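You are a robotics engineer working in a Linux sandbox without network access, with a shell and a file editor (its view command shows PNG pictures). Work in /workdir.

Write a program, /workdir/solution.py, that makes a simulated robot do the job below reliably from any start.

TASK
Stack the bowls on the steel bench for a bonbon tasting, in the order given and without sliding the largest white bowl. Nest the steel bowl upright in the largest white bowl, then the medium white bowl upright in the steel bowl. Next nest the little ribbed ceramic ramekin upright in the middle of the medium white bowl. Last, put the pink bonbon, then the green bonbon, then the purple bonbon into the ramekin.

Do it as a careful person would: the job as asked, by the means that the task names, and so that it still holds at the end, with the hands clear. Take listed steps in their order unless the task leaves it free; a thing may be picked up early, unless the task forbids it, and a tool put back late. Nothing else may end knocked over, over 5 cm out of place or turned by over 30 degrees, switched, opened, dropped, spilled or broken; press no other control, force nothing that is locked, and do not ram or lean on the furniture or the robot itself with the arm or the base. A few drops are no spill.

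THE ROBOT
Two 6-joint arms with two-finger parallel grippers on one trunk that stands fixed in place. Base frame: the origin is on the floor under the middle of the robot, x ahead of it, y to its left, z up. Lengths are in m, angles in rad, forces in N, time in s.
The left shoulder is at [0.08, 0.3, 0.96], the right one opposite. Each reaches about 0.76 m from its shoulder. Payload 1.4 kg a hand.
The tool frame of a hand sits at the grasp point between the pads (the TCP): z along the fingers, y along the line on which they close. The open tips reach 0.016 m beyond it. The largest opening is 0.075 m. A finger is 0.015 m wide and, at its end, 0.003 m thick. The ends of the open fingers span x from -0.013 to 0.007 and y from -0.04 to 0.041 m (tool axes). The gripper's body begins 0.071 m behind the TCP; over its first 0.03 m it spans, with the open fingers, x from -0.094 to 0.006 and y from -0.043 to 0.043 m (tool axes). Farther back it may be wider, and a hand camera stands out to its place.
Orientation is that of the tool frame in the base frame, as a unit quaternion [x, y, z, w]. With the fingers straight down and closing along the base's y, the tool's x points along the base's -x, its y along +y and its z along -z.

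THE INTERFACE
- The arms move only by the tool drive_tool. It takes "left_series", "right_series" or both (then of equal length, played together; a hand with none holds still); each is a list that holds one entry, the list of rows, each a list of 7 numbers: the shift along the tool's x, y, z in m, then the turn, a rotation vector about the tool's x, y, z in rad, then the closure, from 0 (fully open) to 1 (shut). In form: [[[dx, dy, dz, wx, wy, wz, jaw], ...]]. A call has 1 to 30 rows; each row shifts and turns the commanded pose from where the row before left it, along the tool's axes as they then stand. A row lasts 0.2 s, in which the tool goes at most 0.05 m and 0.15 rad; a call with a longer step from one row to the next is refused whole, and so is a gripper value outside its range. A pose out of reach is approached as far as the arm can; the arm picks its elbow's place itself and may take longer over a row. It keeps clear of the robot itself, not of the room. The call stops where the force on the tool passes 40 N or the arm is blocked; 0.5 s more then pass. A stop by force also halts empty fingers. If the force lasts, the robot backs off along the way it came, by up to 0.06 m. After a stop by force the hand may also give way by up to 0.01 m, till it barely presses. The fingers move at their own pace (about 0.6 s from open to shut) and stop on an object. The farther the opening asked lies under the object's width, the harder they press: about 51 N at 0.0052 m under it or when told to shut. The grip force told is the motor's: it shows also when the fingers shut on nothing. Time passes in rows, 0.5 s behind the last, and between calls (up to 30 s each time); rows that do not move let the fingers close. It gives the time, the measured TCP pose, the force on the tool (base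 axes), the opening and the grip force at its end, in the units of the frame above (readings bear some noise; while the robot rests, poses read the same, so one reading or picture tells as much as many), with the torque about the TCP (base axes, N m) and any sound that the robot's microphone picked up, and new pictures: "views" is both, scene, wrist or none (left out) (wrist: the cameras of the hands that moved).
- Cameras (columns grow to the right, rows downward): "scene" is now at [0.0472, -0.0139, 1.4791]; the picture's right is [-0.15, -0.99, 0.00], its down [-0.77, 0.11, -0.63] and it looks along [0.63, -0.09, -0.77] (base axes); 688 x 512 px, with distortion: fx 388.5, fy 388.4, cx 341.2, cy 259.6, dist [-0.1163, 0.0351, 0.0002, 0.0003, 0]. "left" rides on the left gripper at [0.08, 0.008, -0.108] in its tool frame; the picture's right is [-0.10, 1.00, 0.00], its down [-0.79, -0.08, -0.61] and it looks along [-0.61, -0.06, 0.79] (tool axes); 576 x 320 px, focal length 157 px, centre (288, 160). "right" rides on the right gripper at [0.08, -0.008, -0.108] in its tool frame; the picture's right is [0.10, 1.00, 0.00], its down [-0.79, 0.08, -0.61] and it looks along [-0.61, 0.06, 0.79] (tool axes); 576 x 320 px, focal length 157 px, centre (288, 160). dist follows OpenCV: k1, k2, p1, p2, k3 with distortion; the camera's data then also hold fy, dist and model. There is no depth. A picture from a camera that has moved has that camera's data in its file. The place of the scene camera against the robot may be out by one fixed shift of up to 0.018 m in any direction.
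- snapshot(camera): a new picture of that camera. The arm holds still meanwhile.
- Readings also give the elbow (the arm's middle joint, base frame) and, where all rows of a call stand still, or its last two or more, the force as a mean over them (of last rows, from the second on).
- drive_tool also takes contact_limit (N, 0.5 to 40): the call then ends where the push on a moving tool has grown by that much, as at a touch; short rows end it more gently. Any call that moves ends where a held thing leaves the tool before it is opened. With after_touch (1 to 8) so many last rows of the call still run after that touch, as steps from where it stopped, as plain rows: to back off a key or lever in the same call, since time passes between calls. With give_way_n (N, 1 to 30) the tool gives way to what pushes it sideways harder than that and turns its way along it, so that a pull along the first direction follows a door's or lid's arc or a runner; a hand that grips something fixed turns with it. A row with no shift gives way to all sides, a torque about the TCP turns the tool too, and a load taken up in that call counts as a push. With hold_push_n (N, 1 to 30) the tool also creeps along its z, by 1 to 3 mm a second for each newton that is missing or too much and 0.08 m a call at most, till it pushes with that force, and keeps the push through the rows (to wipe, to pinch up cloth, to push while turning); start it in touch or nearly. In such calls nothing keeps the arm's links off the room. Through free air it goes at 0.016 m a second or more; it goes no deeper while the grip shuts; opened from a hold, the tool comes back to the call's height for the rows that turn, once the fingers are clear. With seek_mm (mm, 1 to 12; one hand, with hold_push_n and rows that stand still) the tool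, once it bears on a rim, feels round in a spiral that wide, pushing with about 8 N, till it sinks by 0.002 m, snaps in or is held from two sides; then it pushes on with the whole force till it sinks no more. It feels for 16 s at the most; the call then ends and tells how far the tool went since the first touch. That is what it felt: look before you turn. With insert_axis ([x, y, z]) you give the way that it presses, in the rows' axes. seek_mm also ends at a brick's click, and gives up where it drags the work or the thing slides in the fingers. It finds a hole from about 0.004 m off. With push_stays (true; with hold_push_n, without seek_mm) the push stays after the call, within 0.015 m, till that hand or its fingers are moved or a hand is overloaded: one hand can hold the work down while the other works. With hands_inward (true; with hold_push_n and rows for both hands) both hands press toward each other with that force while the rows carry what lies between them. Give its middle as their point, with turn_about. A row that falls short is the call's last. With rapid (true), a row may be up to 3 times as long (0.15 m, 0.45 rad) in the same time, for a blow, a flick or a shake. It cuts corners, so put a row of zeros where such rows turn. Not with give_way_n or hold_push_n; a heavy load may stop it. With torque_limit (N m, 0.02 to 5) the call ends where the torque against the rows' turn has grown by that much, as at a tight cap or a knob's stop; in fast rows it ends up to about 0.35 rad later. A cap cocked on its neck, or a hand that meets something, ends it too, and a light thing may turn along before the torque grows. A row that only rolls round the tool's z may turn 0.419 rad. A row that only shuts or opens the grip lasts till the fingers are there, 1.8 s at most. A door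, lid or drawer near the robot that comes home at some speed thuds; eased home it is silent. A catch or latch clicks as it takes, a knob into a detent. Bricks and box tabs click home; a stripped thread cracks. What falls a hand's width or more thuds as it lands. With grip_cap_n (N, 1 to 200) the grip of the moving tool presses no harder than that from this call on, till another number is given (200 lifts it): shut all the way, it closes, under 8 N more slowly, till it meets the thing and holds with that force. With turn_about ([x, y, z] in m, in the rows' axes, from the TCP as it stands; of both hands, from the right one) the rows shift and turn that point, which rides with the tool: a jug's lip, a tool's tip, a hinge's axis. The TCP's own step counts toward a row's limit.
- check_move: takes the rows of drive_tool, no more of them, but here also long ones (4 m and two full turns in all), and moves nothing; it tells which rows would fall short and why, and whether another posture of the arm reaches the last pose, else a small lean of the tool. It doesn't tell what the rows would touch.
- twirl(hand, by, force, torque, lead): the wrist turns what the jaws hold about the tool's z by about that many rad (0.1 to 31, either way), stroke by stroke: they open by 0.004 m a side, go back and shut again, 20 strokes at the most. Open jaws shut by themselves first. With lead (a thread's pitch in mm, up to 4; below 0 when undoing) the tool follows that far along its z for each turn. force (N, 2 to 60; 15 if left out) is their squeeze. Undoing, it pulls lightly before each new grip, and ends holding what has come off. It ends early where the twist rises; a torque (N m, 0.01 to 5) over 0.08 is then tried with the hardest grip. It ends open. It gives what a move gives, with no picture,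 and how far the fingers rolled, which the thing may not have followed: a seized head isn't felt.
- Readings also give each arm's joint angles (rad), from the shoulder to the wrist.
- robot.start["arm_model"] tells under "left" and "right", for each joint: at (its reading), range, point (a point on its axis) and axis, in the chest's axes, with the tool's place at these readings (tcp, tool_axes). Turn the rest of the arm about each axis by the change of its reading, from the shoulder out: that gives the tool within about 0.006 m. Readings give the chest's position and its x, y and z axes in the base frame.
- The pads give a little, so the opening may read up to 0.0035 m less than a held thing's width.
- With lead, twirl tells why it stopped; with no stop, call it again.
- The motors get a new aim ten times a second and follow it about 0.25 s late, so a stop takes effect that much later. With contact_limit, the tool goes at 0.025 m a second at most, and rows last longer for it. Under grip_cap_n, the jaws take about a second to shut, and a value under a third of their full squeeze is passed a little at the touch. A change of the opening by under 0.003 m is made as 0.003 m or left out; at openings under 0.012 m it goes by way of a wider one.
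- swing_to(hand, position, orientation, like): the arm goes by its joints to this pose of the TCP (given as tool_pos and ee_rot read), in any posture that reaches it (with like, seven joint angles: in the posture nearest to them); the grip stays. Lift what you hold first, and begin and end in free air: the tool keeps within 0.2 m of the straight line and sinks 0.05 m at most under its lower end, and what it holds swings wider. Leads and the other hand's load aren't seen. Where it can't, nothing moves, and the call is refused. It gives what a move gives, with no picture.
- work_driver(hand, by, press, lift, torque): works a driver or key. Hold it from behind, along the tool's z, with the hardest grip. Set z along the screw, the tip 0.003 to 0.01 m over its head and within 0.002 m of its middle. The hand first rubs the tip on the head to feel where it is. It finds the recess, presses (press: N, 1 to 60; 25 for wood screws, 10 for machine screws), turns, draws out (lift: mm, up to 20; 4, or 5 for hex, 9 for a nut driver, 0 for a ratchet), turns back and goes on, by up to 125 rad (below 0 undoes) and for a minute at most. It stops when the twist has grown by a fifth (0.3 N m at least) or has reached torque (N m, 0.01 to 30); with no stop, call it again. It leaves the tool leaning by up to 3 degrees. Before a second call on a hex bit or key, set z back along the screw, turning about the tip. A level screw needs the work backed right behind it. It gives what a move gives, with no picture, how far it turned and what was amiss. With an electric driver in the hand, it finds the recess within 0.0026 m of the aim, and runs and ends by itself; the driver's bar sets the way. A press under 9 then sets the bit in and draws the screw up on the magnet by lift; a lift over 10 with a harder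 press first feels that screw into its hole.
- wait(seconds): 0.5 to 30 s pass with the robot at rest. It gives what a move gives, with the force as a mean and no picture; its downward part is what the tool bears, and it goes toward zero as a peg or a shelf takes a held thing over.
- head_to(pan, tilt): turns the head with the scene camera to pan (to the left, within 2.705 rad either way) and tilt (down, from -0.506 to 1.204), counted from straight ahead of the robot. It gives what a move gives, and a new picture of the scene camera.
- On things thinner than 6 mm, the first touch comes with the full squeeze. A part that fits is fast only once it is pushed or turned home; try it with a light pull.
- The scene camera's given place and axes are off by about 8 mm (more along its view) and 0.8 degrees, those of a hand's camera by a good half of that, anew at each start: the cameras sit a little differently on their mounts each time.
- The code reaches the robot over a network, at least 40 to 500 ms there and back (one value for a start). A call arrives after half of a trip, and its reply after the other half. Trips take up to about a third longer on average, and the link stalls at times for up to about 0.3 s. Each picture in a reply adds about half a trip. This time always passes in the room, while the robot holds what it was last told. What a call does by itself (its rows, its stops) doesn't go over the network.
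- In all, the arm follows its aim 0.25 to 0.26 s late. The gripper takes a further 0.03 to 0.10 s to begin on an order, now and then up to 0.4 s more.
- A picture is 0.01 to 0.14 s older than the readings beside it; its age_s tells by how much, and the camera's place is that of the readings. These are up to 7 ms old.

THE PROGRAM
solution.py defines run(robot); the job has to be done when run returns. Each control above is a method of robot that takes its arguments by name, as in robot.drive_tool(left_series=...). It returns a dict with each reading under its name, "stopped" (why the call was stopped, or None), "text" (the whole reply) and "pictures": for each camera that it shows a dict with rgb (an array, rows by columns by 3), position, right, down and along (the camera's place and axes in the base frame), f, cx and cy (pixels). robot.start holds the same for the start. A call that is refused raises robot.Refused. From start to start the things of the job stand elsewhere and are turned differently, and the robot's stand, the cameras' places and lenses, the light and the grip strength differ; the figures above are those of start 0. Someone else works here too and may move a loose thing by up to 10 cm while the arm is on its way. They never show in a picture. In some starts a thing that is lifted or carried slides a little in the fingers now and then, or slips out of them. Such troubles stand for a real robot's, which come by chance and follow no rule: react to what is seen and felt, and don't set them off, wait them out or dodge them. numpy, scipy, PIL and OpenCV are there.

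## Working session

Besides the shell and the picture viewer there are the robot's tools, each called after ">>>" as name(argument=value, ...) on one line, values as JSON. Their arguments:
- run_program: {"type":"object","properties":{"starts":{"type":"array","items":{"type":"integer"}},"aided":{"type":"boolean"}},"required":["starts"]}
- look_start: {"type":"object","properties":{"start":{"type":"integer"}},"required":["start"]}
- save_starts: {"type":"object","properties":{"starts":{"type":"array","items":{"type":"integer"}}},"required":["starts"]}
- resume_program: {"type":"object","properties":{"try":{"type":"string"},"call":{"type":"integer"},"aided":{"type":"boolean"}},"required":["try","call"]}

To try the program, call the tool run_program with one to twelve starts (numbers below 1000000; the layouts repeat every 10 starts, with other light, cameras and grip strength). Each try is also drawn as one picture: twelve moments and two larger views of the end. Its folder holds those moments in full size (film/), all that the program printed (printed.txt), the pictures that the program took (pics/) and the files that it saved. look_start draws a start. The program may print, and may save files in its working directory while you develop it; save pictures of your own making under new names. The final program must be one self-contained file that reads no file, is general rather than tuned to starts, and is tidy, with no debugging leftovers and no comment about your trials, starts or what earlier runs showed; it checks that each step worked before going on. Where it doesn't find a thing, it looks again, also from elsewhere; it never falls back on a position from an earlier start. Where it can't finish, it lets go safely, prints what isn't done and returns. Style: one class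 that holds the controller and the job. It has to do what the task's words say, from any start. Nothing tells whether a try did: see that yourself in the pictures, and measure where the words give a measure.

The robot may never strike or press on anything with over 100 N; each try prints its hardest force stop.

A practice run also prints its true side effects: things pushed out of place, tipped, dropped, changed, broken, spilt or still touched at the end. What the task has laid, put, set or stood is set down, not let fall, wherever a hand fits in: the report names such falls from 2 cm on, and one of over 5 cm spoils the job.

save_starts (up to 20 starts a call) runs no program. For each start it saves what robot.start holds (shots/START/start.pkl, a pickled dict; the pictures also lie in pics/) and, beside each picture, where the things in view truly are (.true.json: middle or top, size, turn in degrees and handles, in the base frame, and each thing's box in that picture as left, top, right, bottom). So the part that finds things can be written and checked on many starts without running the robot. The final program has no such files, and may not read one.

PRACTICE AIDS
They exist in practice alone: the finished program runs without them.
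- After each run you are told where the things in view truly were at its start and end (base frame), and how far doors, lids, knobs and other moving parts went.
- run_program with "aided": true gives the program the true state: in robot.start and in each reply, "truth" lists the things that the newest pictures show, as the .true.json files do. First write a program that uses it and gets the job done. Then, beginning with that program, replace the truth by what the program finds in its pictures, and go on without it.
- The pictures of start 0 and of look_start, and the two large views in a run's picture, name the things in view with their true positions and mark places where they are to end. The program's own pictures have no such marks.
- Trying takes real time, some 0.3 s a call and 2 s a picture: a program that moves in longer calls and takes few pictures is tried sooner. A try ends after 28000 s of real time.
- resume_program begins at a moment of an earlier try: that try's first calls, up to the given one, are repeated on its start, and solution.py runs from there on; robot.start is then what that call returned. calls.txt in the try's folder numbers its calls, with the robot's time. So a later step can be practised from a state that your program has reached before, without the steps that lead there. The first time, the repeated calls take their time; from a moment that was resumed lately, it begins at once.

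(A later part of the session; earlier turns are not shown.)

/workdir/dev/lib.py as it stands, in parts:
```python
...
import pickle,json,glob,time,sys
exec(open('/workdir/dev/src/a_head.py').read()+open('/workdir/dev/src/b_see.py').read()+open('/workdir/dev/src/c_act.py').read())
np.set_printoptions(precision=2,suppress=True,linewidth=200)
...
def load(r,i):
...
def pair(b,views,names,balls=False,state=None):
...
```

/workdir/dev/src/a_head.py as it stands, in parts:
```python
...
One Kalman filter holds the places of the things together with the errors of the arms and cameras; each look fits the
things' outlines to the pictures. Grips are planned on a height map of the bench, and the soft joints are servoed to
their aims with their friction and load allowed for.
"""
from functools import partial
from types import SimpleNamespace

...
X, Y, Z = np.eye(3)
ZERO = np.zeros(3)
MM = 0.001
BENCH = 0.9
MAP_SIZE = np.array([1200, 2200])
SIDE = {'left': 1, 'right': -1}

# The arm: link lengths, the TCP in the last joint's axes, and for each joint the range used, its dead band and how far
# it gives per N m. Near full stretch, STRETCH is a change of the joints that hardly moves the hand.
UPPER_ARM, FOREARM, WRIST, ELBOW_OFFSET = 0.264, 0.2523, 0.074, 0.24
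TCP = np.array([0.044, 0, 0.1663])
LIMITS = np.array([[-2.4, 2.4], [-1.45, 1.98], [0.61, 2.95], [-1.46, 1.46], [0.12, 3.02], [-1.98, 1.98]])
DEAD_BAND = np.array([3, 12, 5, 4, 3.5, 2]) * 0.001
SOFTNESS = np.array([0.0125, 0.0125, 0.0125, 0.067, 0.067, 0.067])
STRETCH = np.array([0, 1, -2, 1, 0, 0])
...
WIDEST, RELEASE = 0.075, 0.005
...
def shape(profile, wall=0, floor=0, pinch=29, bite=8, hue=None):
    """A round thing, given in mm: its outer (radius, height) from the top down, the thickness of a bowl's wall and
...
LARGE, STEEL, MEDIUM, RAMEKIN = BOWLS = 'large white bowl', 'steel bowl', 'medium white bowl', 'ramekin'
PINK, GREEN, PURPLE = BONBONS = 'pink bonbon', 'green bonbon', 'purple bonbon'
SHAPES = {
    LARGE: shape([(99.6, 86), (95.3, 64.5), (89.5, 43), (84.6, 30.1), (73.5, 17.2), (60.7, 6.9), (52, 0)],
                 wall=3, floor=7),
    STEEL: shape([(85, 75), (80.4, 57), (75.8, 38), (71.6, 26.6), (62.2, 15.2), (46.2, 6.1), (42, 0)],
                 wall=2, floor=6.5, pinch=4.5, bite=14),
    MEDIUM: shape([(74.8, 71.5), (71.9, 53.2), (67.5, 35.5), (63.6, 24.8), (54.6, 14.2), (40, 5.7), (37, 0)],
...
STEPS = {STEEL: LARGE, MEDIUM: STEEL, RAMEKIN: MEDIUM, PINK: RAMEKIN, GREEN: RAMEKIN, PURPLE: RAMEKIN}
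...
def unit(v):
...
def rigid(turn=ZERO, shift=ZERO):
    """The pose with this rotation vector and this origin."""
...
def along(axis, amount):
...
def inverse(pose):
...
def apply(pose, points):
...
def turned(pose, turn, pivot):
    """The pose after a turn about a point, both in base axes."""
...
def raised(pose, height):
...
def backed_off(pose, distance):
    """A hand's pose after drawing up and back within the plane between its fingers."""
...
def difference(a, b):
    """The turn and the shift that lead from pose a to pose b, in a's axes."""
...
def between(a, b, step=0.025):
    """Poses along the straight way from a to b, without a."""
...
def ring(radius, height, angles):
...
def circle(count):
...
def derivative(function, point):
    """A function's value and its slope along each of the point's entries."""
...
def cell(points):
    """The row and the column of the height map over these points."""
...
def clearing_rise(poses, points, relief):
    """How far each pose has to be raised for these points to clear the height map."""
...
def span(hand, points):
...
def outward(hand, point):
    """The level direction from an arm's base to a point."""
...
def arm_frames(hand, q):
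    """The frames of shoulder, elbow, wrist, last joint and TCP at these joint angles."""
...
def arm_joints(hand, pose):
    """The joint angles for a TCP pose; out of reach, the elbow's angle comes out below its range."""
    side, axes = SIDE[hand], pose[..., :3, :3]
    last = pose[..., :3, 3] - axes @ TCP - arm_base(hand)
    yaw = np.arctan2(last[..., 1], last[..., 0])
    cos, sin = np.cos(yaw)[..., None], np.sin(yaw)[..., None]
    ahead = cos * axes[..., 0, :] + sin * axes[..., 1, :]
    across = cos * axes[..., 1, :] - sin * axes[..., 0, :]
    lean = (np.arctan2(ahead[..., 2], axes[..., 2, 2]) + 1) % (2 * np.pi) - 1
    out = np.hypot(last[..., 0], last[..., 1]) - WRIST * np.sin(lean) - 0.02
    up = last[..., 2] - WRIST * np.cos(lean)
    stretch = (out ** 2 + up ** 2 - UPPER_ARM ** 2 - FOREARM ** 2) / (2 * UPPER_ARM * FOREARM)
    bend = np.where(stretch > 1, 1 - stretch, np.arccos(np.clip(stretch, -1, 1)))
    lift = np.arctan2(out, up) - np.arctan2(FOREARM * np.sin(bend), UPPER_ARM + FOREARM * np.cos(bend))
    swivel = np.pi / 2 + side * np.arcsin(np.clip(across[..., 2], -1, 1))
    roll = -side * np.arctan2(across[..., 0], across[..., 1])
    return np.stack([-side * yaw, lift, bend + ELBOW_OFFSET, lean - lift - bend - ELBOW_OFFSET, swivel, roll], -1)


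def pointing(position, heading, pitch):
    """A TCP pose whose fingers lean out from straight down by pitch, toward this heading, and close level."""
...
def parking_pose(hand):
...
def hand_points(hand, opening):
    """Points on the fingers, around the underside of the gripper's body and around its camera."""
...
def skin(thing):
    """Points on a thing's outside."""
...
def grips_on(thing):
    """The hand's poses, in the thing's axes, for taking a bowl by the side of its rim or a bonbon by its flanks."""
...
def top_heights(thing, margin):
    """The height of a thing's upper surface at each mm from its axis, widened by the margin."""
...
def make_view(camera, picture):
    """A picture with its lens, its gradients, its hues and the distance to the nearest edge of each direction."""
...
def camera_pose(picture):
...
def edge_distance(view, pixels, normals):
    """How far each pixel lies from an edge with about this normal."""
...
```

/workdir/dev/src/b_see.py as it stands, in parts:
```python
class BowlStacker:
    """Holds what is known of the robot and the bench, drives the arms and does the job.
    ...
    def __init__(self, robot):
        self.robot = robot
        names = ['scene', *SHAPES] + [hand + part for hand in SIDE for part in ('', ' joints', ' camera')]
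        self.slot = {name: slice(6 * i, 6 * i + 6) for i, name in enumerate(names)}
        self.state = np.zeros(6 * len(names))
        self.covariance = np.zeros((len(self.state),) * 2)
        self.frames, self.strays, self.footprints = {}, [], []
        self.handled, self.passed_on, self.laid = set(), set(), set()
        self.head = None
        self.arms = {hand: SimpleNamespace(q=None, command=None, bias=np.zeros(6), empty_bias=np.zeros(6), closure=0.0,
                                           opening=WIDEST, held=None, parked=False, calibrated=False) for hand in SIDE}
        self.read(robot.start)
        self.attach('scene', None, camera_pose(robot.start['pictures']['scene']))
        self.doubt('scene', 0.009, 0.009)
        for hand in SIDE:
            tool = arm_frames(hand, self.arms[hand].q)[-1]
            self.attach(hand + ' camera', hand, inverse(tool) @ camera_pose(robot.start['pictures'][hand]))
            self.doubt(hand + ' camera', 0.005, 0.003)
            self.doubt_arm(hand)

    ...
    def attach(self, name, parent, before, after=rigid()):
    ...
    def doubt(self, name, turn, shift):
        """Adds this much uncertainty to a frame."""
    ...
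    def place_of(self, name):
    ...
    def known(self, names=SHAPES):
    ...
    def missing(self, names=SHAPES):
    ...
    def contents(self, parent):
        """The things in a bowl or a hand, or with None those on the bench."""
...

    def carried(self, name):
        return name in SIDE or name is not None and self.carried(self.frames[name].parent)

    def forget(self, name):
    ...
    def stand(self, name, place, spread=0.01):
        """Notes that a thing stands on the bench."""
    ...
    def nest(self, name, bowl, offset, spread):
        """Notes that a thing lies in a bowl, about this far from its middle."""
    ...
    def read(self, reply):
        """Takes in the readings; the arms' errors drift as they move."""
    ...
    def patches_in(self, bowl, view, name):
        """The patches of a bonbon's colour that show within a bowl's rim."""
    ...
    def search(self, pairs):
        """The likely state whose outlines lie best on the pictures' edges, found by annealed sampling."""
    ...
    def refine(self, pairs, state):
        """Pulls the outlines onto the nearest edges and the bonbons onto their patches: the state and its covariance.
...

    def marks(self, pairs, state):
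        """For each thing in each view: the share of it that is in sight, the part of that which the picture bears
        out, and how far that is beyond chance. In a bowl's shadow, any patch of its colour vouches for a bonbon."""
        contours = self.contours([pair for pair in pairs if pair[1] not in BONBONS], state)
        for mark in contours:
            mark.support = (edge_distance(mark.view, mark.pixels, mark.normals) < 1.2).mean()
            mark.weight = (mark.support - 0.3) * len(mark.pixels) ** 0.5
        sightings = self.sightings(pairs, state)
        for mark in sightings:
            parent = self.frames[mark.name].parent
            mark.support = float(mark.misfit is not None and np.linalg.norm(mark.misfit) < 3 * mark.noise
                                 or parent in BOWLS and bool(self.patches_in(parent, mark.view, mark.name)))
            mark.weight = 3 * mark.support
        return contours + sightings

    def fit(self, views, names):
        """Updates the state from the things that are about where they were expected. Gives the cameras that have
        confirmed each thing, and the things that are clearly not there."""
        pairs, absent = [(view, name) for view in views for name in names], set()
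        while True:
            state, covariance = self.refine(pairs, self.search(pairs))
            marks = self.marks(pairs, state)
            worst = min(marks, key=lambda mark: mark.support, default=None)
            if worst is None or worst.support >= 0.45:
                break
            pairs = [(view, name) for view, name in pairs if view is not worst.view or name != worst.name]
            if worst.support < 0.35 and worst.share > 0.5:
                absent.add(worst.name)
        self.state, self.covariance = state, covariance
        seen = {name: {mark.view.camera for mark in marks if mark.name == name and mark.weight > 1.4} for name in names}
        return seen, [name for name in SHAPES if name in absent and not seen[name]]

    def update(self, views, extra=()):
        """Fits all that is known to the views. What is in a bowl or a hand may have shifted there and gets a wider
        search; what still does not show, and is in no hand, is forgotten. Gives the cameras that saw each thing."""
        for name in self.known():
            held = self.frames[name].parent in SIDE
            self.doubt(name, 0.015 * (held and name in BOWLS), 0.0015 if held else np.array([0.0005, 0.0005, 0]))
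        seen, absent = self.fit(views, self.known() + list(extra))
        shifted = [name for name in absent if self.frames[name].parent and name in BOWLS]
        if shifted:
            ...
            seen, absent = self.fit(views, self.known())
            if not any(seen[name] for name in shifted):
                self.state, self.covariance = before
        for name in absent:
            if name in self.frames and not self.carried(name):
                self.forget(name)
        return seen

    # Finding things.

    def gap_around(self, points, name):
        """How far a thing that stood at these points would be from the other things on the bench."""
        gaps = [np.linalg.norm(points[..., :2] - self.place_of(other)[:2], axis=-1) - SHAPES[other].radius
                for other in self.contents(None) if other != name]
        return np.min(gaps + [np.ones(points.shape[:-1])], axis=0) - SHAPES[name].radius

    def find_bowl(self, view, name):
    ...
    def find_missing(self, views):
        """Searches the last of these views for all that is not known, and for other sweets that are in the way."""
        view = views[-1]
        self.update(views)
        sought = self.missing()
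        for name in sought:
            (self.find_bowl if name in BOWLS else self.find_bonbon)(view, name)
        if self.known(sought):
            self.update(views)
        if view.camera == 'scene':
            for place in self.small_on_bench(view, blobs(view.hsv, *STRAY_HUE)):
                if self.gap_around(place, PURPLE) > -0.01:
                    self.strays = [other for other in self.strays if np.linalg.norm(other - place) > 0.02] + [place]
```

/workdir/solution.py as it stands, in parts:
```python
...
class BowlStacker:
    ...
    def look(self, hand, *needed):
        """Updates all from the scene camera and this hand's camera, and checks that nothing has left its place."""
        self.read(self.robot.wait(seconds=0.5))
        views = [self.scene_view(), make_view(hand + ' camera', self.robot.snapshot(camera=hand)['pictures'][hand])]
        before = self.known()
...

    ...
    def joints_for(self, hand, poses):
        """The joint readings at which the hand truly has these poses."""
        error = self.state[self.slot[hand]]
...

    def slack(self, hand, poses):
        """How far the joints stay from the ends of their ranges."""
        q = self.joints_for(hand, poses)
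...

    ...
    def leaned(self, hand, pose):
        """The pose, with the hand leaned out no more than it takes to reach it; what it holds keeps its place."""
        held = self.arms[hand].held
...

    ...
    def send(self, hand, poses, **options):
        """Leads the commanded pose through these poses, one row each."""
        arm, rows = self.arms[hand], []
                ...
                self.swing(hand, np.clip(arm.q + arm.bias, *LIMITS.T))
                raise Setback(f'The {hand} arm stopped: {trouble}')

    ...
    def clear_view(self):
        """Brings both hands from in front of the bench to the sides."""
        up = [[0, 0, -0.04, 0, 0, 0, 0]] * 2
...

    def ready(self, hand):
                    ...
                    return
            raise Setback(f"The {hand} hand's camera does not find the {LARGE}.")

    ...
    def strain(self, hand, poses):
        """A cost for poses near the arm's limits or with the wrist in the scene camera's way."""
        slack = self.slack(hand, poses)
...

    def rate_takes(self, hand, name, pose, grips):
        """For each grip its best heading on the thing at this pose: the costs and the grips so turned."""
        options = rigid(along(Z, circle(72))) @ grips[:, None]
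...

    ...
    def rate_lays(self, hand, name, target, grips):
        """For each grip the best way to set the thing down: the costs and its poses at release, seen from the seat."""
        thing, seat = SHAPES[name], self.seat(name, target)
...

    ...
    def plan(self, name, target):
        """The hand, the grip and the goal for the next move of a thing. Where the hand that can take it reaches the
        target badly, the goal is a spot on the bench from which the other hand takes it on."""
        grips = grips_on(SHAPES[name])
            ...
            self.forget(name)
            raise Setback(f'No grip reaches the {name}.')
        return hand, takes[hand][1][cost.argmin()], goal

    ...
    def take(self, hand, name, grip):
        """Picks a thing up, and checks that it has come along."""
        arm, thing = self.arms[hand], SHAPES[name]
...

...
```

```bash
cd /workdir/dev; python - <<'E'
def between_marks(path,a,b,new):
    s=open(path).read(); i=s.index(a); j=s.index(b,i) if b else len(s); open(path,'w').write(s[:i]+new+s[j:])
def sub(path, old, new):
    s=open(path).read(); assert s.count(old)==1,(path,old[:60]); open(path,'w').write(s.replace(old,new))
B='src/b_see.py'
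between_marks(B,'    def marks(self','    # Finding things.','''    def marks(self, pairs, state):
        """For each thing in each view: the share of it that is in sight, the part of that which the picture bears
        out, and how far that is beyond chance."""
        contours = self.contours([pair for pair in pairs if pair[1] not in BONBONS], state)
        for mark in contours:
            mark.support = (edge_distance(mark.view, mark.pixels, mark.normals) < 1.2).mean()
            mark.weight = (mark.support - 0.3) * len(mark.pixels) ** 0.5
        sightings = self.sightings(pairs, state)
        for mark in sightings:
            mark.support = float(mark.misfit is not None and np.linalg.norm(mark.misfit) < 3 * mark.noise)
            mark.weight = 3 * mark.support
        return contours + sightings

    def fit(self, views, names):
        """Updates the state from the things that are about where they were expected. Gives for each thing the
        cameras that saw it, how well it fits, and whether it is clearly not there."""
        pairs, absent = [(view, name) for view in views for name in names], set()
        while True:
            state, covariance = self.refine(pairs, self.search(pairs))
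            marks = self.marks(pairs, state)
            worst = min(marks, key=lambda mark: mark.support, default=None)
            if worst is None or worst.support >= 0.45:
                break
            pairs = [(view, name) for view, name in pairs if view is not worst.view or name != worst.name]
            if worst.support < 0.35 and worst.share > 0.5:
                absent.add(worst.name)
        self.state, self.covariance = state, covariance
        verdicts = {}
        for name in self.known(names):
            own, parent = [mark for mark in marks if mark.name == name and mark.weight > 1.4], self.frames[name].parent
            cameras = {mark.view.camera for mark in own}
            if name in BONBONS and parent in BOWLS:
                cameras |= {view.camera for view in views if self.patches_in(parent, view, name)}
            verdicts[name] = SimpleNamespace(cameras=cameras, gone=name in absent and not cameras,
                                             support=max([mark.support for mark in own], default=0),
                                             weight=sum(mark.weight for mark in own))
        return verdicts

    def update(self, views, hands=()):
        """Fits all that is known to the views. A bowl in a bowl or a hand may have shifted there and gets a wider
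        search if it fits badly; what is gone from its place, and is in no hand, is forgotten."""
        for name in self.known():
            held = self.frames[name].parent in SIDE
            self.doubt(name, 0.015 * (held and name in BOWLS), 0.0015 if held else np.array([0.0005, 0.0005, 0]))
        verdicts = self.fit(views, self.known() + list(hands))
        for name in self.known(BOWLS):
            parent = self.frames[name].parent
            if parent in BOWLS and verdicts[name].gone or parent in SIDE and verdicts[name].support < 0.7:
                before = self.state.copy(), self.covariance.copy()
                self.doubt(name, 0.15, 0.008)
                wider = self.fit(views, self.known())
                if wider[name].weight > verdicts[name].weight + 0.8:
                    verdicts = wider
                else:
                    self.state, self.covariance = before
        for name, verdict in verdicts.items():
            if verdict.gone and name in self.frames and not self.carried(name):
                self.forget(name)
        return verdicts

''')
sub(B,"bias=np.zeros(6), empty_bias=np.zeros(6), closure=0.0,\n                                           opening=WIDEST, held=None, parked=False, calibrated=False) for hand in SIDE}",
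 "bias=np.zeros(6), closure=0.0, opening=WIDEST,\n                                           goal=None, parked=False, calibrated=False) for hand in SIDE}")
sub(B,'''    def carried(self, name):''','''    def held(self, hand):
        return next(iter(self.contents(hand)), None)

    def carried(self, name):''')
sub(B,'''        if view.camera == 'scene':
            for place''','''        for name in set(sought) & set(self.contents(None)):
            self.footprints += list(self.place_of(name) + ring(SHAPES[name].foot, 0, circle(12)))
        if view.camera == 'scene':
            for place''')
A='src/a_head.py'
sub(A,"from functools import partial\n","from collections import Counter\nfrom functools import partial\n")
sub(A,"SIDE = {'left': 1, 'right': -1}\n","SIDE = {'left': 1, 'right': -1}\nOTHER = {'left': 'right', 'right': 'left'}\nTRIES = 8\n")
E
cat > src/c_act.py <<'E'
    def snapshot(self, camera):
        picture = self.robot.snapshot(camera=camera)['pictures'][camera]
        if camera in SIDE:
            return make_view(camera + ' camera', picture)
        self.frames[camera].before = camera_pose(picture)
        return make_view(camera, picture)

    def turn_head(self, pan):
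        """Turns the head; most of the scene camera's error goes along with it."""
        if pan != self.head:
            self.head = pan
            self.robot.head_to(pan=pan, tilt=0.75)
            self.read(self.robot.wait(seconds=0.5))
            self.doubt('scene', 0.002, 0.002)

    def survey(self):
        """Looks for all that is not known: straight ahead, then with the head turned, then with the hands' cameras.
        A bonbon that was let go in the ramekin and shows nowhere lies hidden behind its near wall."""
        for pan in 0, 0.4, -0.4:
            if pan == 0 or self.missing():
                self.turn_head(pan)
                self.find_missing([self.snapshot('scene')])
        self.turn_head(0)
        for hand, side in SIDE.items():
            if self.missing() and not any(map(self.held, SIDE)):
                self.travel(hand, pointing([0.52, 0.3 * side, 1.1], -0.5 * side, 0.7))
                self.find_missing([self.snapshot('scene'), self.snapshot(hand)])
                self.park(hand)
        for name in self.missing(self.laid) if RAMEKIN in self.frames else ():
            print(f'The {name} was let go in the {RAMEKIN} and shows nowhere else.')
            self.nest(name, RAMEKIN, -0.022 * X, 0.004)

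    def look(self, hand, needed=None):
        """Updates all from the scene camera and this hand's camera, and checks that nothing has left its place."""
        before = self.known()
        verdicts = self.update([self.snapshot('scene'), self.snapshot(hand)], [hand] * (not self.arms[hand].calibrated))
        if needed in self.frames and not verdicts[needed].cameras and not self.carried(needed):
            self.forget(needed)
        if self.missing(before):
            raise RuntimeError(f"Not seen where expected: {', '.join(self.missing(before))}.")
        return verdicts

    # Moving.

    def joints_for(self, hand, poses):
        """The joint readings at which the hand truly has these poses."""
        error = self.state[self.slot[hand]]
        return arm_joints(hand, poses @ inverse(rigid(error[:3], error[3:]))) - self.state[self.slot[hand + ' joints']]

    def slack(self, hand, poses):
        """How far the joints stay from the ends of their ranges."""
        q = self.joints_for(hand, poses)
        return np.minimum(q - LIMITS[:, 0], LIMITS[:, 1] - q).min(-1)

    def in_hand(self, hand):
        """The pose of what a hand holds, in the hand's axes."""
        return inverse(self.pose(hand)) @ self.pose(self.held(hand))

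    def leaned(self, hand, pose):
        """The pose, with the hand leaned out no more than it takes to reach it; what it holds keeps its place."""
        held = self.held(hand)
        pivot = pose @ self.in_hand(hand) @ rigid(shift=SHAPES[held].height / 2 * Z) if held else pose
        turns = along(np.cross(outward(hand, pose[:3, 3]), Z), np.radians(np.arange(0, 45, 0.5)))
        options = turned(pose, turns, pivot[:3, 3])
        return options[np.argmax(np.minimum(self.slack(hand, options), 0))]

    def swing(self, hand, q):
        """Sends the arm to these joint angles outright, after which its commanded pose is known."""
        pose = self.arms[hand].command = arm_frames(hand, q)[-1]
        self.read(self.robot.swing_to(hand=hand, position=pose[:3, 3].tolist(), like=np.insert(q, 2, 0).tolist(),
                                      orientation=Rotation.from_matrix(pose[:3, :3]).as_quat().tolist()))

    def send(self, hand, poses, **options):
        """Leads the commanded pose through these poses, one row each."""
        arm, rows = self.arms[hand], []
        for pose in poses:
            for part in between(arm.command, pose, 0.045):
                turn, shift = difference(arm.command, part)
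                rows.append([*shift.tolist(), *turn.tolist(), arm.closure])
                arm.command = part
        for first in range(0, len(rows), 30):
            reply = self.robot.drive_tool(views='none', **{hand + '_series': [rows[first:first + 30]]}, **options)
            self.read(reply)
            trouble = reply['stopped'] or next((key for key in reply if 'out of reach' in key), None)
            if trouble:
                self.swing(hand, np.clip(arm.q + arm.bias, *LIMITS.T))
                raise RuntimeError(f'The {hand} arm stopped: {trouble}')

    def drive(self, hand, goals, pace):
        """Moves through these joint readings. The command leads each moving joint by its dead band, and every joint
        by its bias, which is learnt from where the joints come to rest."""
        arm = self.arms[hand]
        start, sense, commands = arm.q, np.zeros(6), []
        for goal in goals:
            turn, shift = difference(arm_frames(hand, start)[-1], arm_frames(hand, goal)[-1])
            length = max(np.linalg.norm(shift), np.linalg.norm(turn) / 4, np.abs(goal - start).max() / 6)
            sense = np.where(np.abs(goal - start) > 0.0015, np.sign(goal - start), sense)
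            commands += list(np.linspace(start, goal, int(length / pace) + 2)[1:] + arm.bias + DEAD_BAND * sense)
            start = goal
        arm.parked = False
        self.send(hand, arm_frames(hand, np.array(commands + commands[-1:]))[-1])
        arm.bias = arm.bias + 0.5 * (goals[-1] - arm.q)

    def follow(self, hand, poses, pace, corrections):
        """Takes the hand through these true poses, then corrects what is left of the error. The shoulder has the
        widest dead band, so the elbow and the wrist make up for its small errors."""
        arm = self.arms[hand]
        goals = [np.clip(self.joints_for(hand, self.leaned(hand, pose)), *LIMITS.T) for pose in poses]
        self.drive(hand, goals, pace)
        for _ in range(corrections):
            turn, shift = difference(*arm_frames(hand, np.array([arm.q, goals[-1]]))[-1])
            if np.linalg.norm(shift) < 0.0015 and np.linalg.norm(turn) < 0.018:
                break
            self.drive(hand, [goals[-1] + np.clip((arm.q - goals[-1])[1], -0.005, 0.005) * STRETCH], pace)

    def move(self, hand, pose, corrections, pace=0.01):
        self.follow(hand, between(self.pose(hand), pose), pace, corrections)

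    def travel(self, hand, goal, come_down=True):
        """Goes up, across and down to the goal, just high enough to clear all that is or may be on the bench."""
        start, body = self.pose(hand), hand_points(hand, self.arms[hand].opening)
        relief = np.maximum(self.relief(0.012), BENCH + max([0] + [SHAPES[name].height for name in self.missing()]))
        if self.held(hand):
            body = np.vstack([body, apply(self.in_hand(hand), skin(SHAPES[self.held(hand)]))])
        lowest = max(start[2, 3], goal[2, 3])
        for height in lowest + np.arange(0, 0.25, 0.008):
            first, last = (raised(pose, height - pose[2, 3]) for pose in (start, goal))
            across = np.array([self.leaned(hand, pose) for pose in between(first, last)])
            if clearing_rise(across, body, relief).max() < -0.012:
                break
        down = between(last, goal) if come_down else []
        self.follow(hand, [*between(start, first), *across, *down], 0.025, 0)

    def set_jaws(self, hand, opening, force=200):
        arm = self.arms[hand]
        arm.closure = float(np.clip(1 - opening / WIDEST, 0, 1))
        self.send(hand, [arm.command], grip_cap_n=force)

    def let_go(self, hand, opening):
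        """Lets the arm go slack, so that a load settles on what is under it and the hand does not spring up, and
        opens the fingers."""
        arm = self.arms[hand]
        arm.bias = np.zeros(6)
        self.send(hand, [arm_frames(hand, arm.q)[-1]] * 2)
        self.set_jaws(hand, opening)

    def park(self, hand):
        if not self.arms[hand].parked:
            self.travel(hand, parking_pose(hand))
            self.arms[hand].parked = True

    def clear_view(self):
        """Brings both hands from in front of the bench to the sides."""
        up = [[0, 0, -0.04, 0, 0, 0, 0]] * 2
        self.read(self.robot.drive_tool(left_series=[up], right_series=[up], views='none'))
        for hand, arm in self.arms.items():
            self.swing(hand, arm_joints(hand, parking_pose(hand)))
            arm.parked = True

    def calibrate(self, hand):
        """Finds where a hand and its camera truly are by a look at the bowls and at its own fingers."""
        self.park(OTHER[hand])
        self.set_jaws(hand, WIDEST)
        for distance, height in (0.2, 0.18), (0.26, 0.16), (0.15, 0.21):
            away = outward(hand, self.place_of(LARGE))
            position = self.place_of(LARGE) - distance * away + height * Z
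            self.travel(hand, pointing(position, np.arctan2(away[1], away[0]), 0.6))
            if hand + ' camera' in self.look(hand)[LARGE].cameras:
                self.arms[hand].calibrated = True
                return
        raise RuntimeError(f"The {hand} hand's camera does not find the {LARGE}.")

    # Planning.

    def relief(self, margin):
        """A height map of the bench in cells of a mm, with all things that are in no hand widened by the margin."""
        heights = np.zeros(MAP_SIZE, np.float32)
        things = [(SHAPES[name], self.pose(name)) for name in self.known() if not self.carried(name)]
        for thing, pose in things + [(SHAPES[PINK], rigid(shift=place)) for place in self.strays]:
            top = top_heights(thing, margin)
            dx, dy = np.mgrid[-len(top):len(top) + 1, -len(top):len(top) + 1]
            own = top[np.minimum(np.rint(np.hypot(dx, dy)).astype(int), len(top) - 1)]
            own += pose[2, 3] - BENCH + (pose[2, 0] * dx + pose[2, 1] * dy) * MM
            row, column = cell(apply(pose, Z[None] * thing.height)[0])
            cells = np.clip(row + dx, 0, MAP_SIZE[0] - 1), np.clip(column + dy, 0, MAP_SIZE[1] - 1)
            heights[cells] = np.maximum(heights[cells], own)
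        return heights + BENCH

    def strain(self, hand, poses):
        """A cost for poses near the arm's limits or with the wrist in the scene camera's way."""
        slack = self.slack(hand, poses)
        eye, tips, wrist = self.place_of('scene'), poses[..., :3, 3], apply(poses, -TCP[None])[..., 0, :]
        aside = np.linalg.norm(np.cross(wrist - eye, unit(tips - eye)), axis=-1)
        return np.where(slack > 0, 0.15 / (np.abs(slack) + 0.1), np.inf) + np.maximum(1 - aside / 0.12, 0)

    def rate_takes(self, hand, name, pose, grips):
        """For each grip its best heading on the thing at this pose: the costs and the grips so turned."""
        options = rigid(along(Z, circle(72))) @ grips[:, None]
        poses = pose @ options
        cost = self.strain(hand, poses)
        able, body = np.isfinite(cost), hand_points(hand, SHAPES[name].gape)
        tight, loose = (np.maximum(clearing_rise(poses[able], body, self.relief(margin)), 0) for margin in MARGINS)
        cost[able] += np.where(tight > 0.004, np.inf, tight / MM) + np.minimum(loose / 0.01, 3)
        best = np.arange(len(grips)), cost.argmin(1)
        return cost[best], options[best]

    def slots(self, name, target):
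        """Offsets from the seat at which a thing may be set down, with their costs. A bowl may go a little aside to
        leave the outer finger more room. The bonbons lie side by side, the first two at the ramekin's far side."""
        if not isinstance(target, str):
            return ZERO[None], np.zeros(1)
        if name in BOWLS:
            return np.vstack([ZERO, ring(SHAPES[name].play, 0, circle(8))]), np.r_[0, [0.5] * 8]
        seat, offsets = self.seat(target), np.mgrid[-7:8, -7:8, :1].reshape(3, -1).T * 0.003
        offsets = offsets[np.linalg.norm(offsets, axis=1) < 0.023]
        cost = np.zeros(len(offsets))
        for other in set(self.contents(target)) - {name}:
            cost += np.maximum(0.034 - np.linalg.norm((seat + offsets - self.place_of(other))[:, :2], axis=1), 0) / 0.0015
        if name != BONBONS[-1]:
            away = outward(min(SIDE, key=lambda hand: span(hand, seat)), seat)
            cost += np.hypot(offsets @ away - 0.015, np.abs(offsets @ np.cross(Z, away)) - 0.017) / 0.002
        best = np.argsort(cost)[:40]
        return offsets[best], cost[best] - cost.min()

    def rate_lays(self, hand, name, target, grips):
        """For each grip the best way to set the thing down: the costs and its poses at release, seen from the seat."""
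        thing, seat = SHAPES[name], self.seat(target)
        offsets, offset_cost = self.slots(name, target)
        tilts = np.radians([-16, -8, 0, 3, 6, 10, 16, 24] if name in BOWLS else [-14, -7, 0, 7, 14])
        drop = thing.foot * np.abs(np.sin(tilts))
        releases = rigid(along(np.cross(outward(hand, seat), Z), tilts), offsets[:, None] + along(Z, drop))
        releases = releases[:, :, None] @ rigid(along(Z, circle(60)))
        base_cost = offset_cost[:, None, None] + np.abs(tilts[:, None]) * (12 if name in BOWLS else 4)
        base_cost, drop = (np.broadcast_to(part, releases.shape[:3]).ravel() for part in (base_cost, drop[:, None]))
        releases = releases.reshape(-1, 4, 4)
        tight, loose = (self.relief(margin) for margin in MARGINS)
        costs, best = np.full(len(grips), np.inf), np.zeros_like(grips)
        for i, grip in enumerate(grips):
            body = hand_points(hand, thing.pinch + RELEASE)
            if name in BONBONS:
                body = np.vstack([body, apply(inverse(grip), skin(thing) * [0.8, 0.8, 1])])
            poses = rigid(shift=seat) @ releases @ grip
            able = np.flatnonzero(self.slack(hand, poses) > 0)
            if len(able):
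                rise = np.maximum(clearing_rise(poses[able], body, tight), 0)
                poses = raised(poses[able], rise)
                cost = base_cost[able] + ((rise + drop[able]) / 0.007) ** 2 + self.strain(hand, poses)
                cost += np.clip(clearing_rise(poses, body, loose) / 0.008, 0, 2)
                cost[rise + drop[able] > (0.02 if name in BOWLS and isinstance(target, str) else 0.04)] = np.inf
                choice = cost.argmin()
                costs[i], best[i] = cost[choice], raised(releases[able[choice]], rise[choice])
        return costs, best

    def free_spot(self, name, hands):
        """A free place on the bench, among the places where things have stood, that these hands reach best."""
        grid = np.stack(np.meshgrid(np.arange(0.4, 0.8, 0.01), np.arange(-0.6, 0.6, 0.01), [BENCH]), -1).reshape(-1, 3)
        bench = cv2.convexHull(np.array(self.footprints, np.float32)[:, :2].copy())
        room = np.array([cv2.pointPolygonTest(bench, tuple(point[:2]), True) for point in grid]) - SHAPES[name].foot
        gap = self.gap_around(grid, name)
        for place in self.strays:
            gap = np.minimum(gap, np.linalg.norm(grid - place, axis=1) - SHAPES[name].radius - 0.015)
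        cost = np.maximum(np.max([span(hand, grid) for hand in hands], axis=0), 0.56)
        cost += 2 * np.maximum(0.045 - gap, 0) + np.maximum(0.03 - room, 0) / 2
        cost += 100 * (np.maximum(0.012 - gap, 0) + np.maximum(0.005 - room, 0))
        return grid[cost.argmin()]

    def plan(self, name):
        """The hand, the grip and the goal for the next move of a thing. Where the hand that can take it reaches the
        target badly, the goal is a spot on the bench from which the other hand takes it on."""
        grips, target, spot = grips_on(SHAPES[name]), STEPS[name], self.free_spot(name, SIDE)
        takes = {hand: self.rate_takes(hand, name, self.pose(name), grips) for hand in SIDE}
        lays = {hand: self.rate_lays(hand, name, target, grips)[0] for hand in SIDE}
        ways = [(takes[hand][0] + lays[hand], hand, target) for hand in SIDE]
        for hand in SIDE if name not in self.passed_on and self.gap_around(spot, name) > 0.01 else ():
            onward = (self.rate_takes(OTHER[hand], name, rigid(shift=spot), grips)[0] + lays[OTHER[hand]]).min()
            ways.append((takes[hand][0] + self.rate_lays(hand, name, spot, grips)[0] + onward + 3, hand, spot))
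        cost, hand, goal = min(ways, key=lambda way: way[0].min())
        if not np.isfinite(cost.min()):
            self.forget(name)
            raise RuntimeError(f'No grip reaches the {name}.')
        return hand, takes[hand][1][cost.argmin()], goal

    # The job.

    def grips(self, hand, name):
        """Whether the shut fingers stand apart by about this thing's width."""
        pinch = SHAPES[name].pinch
        return (0.0011 if name in BOWLS else pinch / 2) < self.arms[hand].opening < pinch + 0.008

    def check_grip(self, hand, name):
        if not self.grips(hand, name):
            raise RuntimeError(f'The {hand} hand does not hold the {name}.')

    def sag(self, hand):
        """How much the joints give under the weight of the thing in the hand."""
        middle = self.in_hand(hand)[None, :3, 3]
        slope = derivative(lambda q: apply(arm_frames(hand, q)[-1], middle)[..., 0, 2], self.arms[hand].q)[1]
        return SOFTNESS * slope * SHAPES[self.held(hand)].weight

    def take(self, hand, name, grip):
        """Picks a thing up, and checks that it has come along."""
        arm = self.arms[hand]
        self.set_jaws(hand, SHAPES[name].gape)
        self.travel(hand, backed_off(self.pose(name) @ grip, 0.07))
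        self.look(hand, name)
        self.move(hand, backed_off(self.pose(name) @ grip, 0.03), 1, 0.015)
        self.look(hand, name)
        for _ in range(3):
            self.move(hand, self.pose(name) @ grip, 3)
            self.look(hand, name)
            miss = difference(self.pose(name) @ grip, self.pose(hand))[1]
            if np.linalg.norm(miss * [1, 0.5, 1]) < 0.0025:
                break
        if np.linalg.norm(miss) > 0.008:
            raise RuntimeError(f'The {hand} hand does not get down to the {name}.')
        self.handled.add(name)
        self.laid.discard(name)
        self.set_jaws(hand, 0, 200 if name in BOWLS else 4)
        self.check_grip(hand, name)
        self.attach(name, hand, np.eye(4), rigid(shift=miss[1] * Y) @ inverse(self.pose(hand)) @ self.pose(name))
        self.doubt(name, 0.05 * (name in BOWLS), 0.003)
        arm.bias = arm.bias + self.sag(hand)
        self.move(hand, raised(self.pose(hand), 0.035), 1)
        self.check_grip(hand, name)
        self.look(hand)

    def release_pose(self, hand, target):
        """The pose, seen from the seat, at which to let go of the thing as it is held; None if there is none."""
        cost, releases = self.rate_lays(hand, self.held(hand), target, inverse(self.in_hand(hand))[None])
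        return releases[0] if np.isfinite(cost[0]) else None

    def lay(self, hand, target):
        """Sets the thing in the hand down in a bowl or on the bench, draws back, and checks that it is there."""
        arm, name = self.arms[hand], self.held(hand)

        def goal(height):
            self.check_grip(hand, name)
            if release is None:
                raise RuntimeError(f'The {name} cannot be set down there as it is held.')
            return raised(rigid(shift=self.seat(target)) @ release @ inverse(self.in_hand(hand)), height)

        release = self.release_pose(hand, target)
        self.travel(hand, goal(0), come_down=False)
        for most in 1, 0.04, 0.014:
            height = min(most, self.pose(hand)[2, 3] - goal(0)[2, 3])
            if most < 1:
                self.move(hand, goal(height), 2)
            self.look(hand)
            if most > 0.02:
                release = self.release_pose(hand, target)
                self.move(hand, goal(height), 1)
        self.move(hand, goal(0.0015), 2, 0.005)
        self.check_grip(hand, name)
        self.let_go(hand, max(SHAPES[name].pinch, arm.opening) + RELEASE)
        if isinstance(target, str):
            self.nest(name, target, self.place_of(name) - self.place_of(target), 0.004)
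            self.laid |= {name} & set(BONBONS)
        else:
            self.stand(name, self.place_of(name), 0.005)
        self.move(hand, backed_off(self.pose(hand), 0.06 if name in BOWLS else 0.09), 0)
        self.look(hand, name)

    def is_done(self, name):
        """Whether a thing is in its bowl and, if it is a bowl that is still empty, upright and in the middle."""
        if name not in self.contents(STEPS[name]):
            return False
        offset = np.linalg.norm((self.place_of(name) - self.place_of(STEPS[name]))[:2])
        return name in BONBONS or bool(self.contents(name)) or offset < 0.013 and self.pose(name)[2, 2] > np.cos(0.16)

    def steps_left(self):
        return [name for name in STEPS if not self.is_done(name)]

    def put_down(self, hand):
        self.lay(hand, self.free_spot(self.held(hand), [hand]))

    def advance(self, name):
        """Moves a thing once: into its bowl, or to where the other hand can go on with it. A thing that is still in
        a hand goes on to its bowl if it can, and else back on the bench."""
        target = STEPS[name]
        for hand in filter(self.held, SIDE):
            direct = self.held(hand) == name and target in self.frames and self.release_pose(hand, target) is not None
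            return self.lay(hand, target) if direct else self.put_down(hand)
        if self.missing([name, target]):
            raise RuntimeError(f"Not found: {', '.join(self.missing([name, target]))}.")
        hand, grip, goal = self.plan(name)
        while not self.arms[hand].calibrated:
            self.calibrate(hand)
            hand, grip, goal = self.plan(name)
        self.park(OTHER[hand])
        self.take(hand, name, grip)
        self.lay(hand, goal)
        if goal is not target:
            self.passed_on.add(name)

    def withdraw(self):
        """Draws back and parks each hand that does not hold a thing; what a hand has lost is forgotten."""
        for hand, arm in self.arms.items():
            if self.held(hand) and not self.grips(hand, self.held(hand)):
                self.forget(self.held(hand))
            if not arm.parked and not self.held(hand):
                if arm.closure == 1:
                    self.let_go(hand, arm.opening + 2 * RELEASE)
                self.move(hand, backed_off(self.pose(hand), 0.04), 0)
                self.park(hand)

    def attempt(self, action):
        """Runs an action and tells whether it went through."""
        try:
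            action()
        except (RuntimeError, self.robot.Refused) as setback:
            print(setback)
            return False
        return True

    def go_on(self):
        """Looks the bench over with the hands clear, then works through the steps that are left."""
        self.withdraw()
        self.survey()
        self.checked = not self.steps_left()
        while self.steps_left() and self.tries[self.steps_left()[0]] < TRIES:
            name = self.steps_left()[0]
            self.tries[name] += 3 if self.missing([name, STEPS[name]]) else 1
            self.advance(name)

    def let_all_go(self):
        self.withdraw()
        for hand in filter(self.held, SIDE):
            self.put_down(hand)
        self.withdraw()

    def work(self):
        self.clear_view()
        for _ in range(20):
            if self.attempt(self.go_on) and (self.checked or self.steps_left()):
                break
        for _ in range(4):
            if self.attempt(self.let_all_go):
                break
        for name in self.steps_left():
            print(f'Not done: the {name} is not in the {STEPS[name]}.')


def run(robot):
    BowlStacker(robot).work()
E
grep -n "LAY" -A3 ../runs/007_start*/printed.txt | grep move | sed 's/.*printed.txt//; s/to \[.*bias/bias/' | head -14
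python - <<'E'
import sys;sys.path.insert(0,'/workdir/dev')
import pickle,numpy as np
np.set_printoptions(precision=5,suppress=True)
for i in (2,3,4,5,20):
    p=pickle.load(open(f'/workdir/runs/007_start3/fit{i:03d}.pkl','rb'))[1][0][1];print(np.array(p['position']),np.array(p['along']),p.get('age_s'))
E
```

```text
-19-[ 37    64s]     move r bias [ -1 -45  52 -63  -5 -12]
-61-[108   200s]     move l bias [ -3  16 -63  26 -23 -31]
-87-[156   277s]     move l bias [ -2 -30  38 -58  -4  -7]
-126-[224   416s]     move r bias [-4  0  1 -4  0 -5]
-155-[279   517s]     move l bias [  0 -35  57 -31   4   4]
-236-[394   744s]     move l bias [  0 -26  29 -16  -1   5]
-23-[ 51    59s]     move r bias [ -6 -12  -8 -23 -17 -23]
-61-[121   143s]     move l bias [ -4  -7 -25 -21 -12 -13]
-87-[171   199s]     move l bias [  3 -23 -30 -30  -1  -4]
-115-[225   271s]     move r bias [ 1  0 -3  1 -3  4]
-146-[285   348s]     move l bias [ -2 -10  -8   4   2  -2]
[0.0578 0.     1.4927] [ 0.7329  0.0002 -0.6804] 0.034
[0.0578 0.     1.4927] [ 0.7329  0.0002 -0.6804] 0.031
[0.0578 0.     1.4927] [ 0.7329  0.0002 -0.6804] 0.021
[0.0578 0.     1.4927] [ 0.7329  0.0002 -0.6804] 0.042
[0.0578 0.     1.4927] [ 0.7329  0.0002 -0.6804] 0.025
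```

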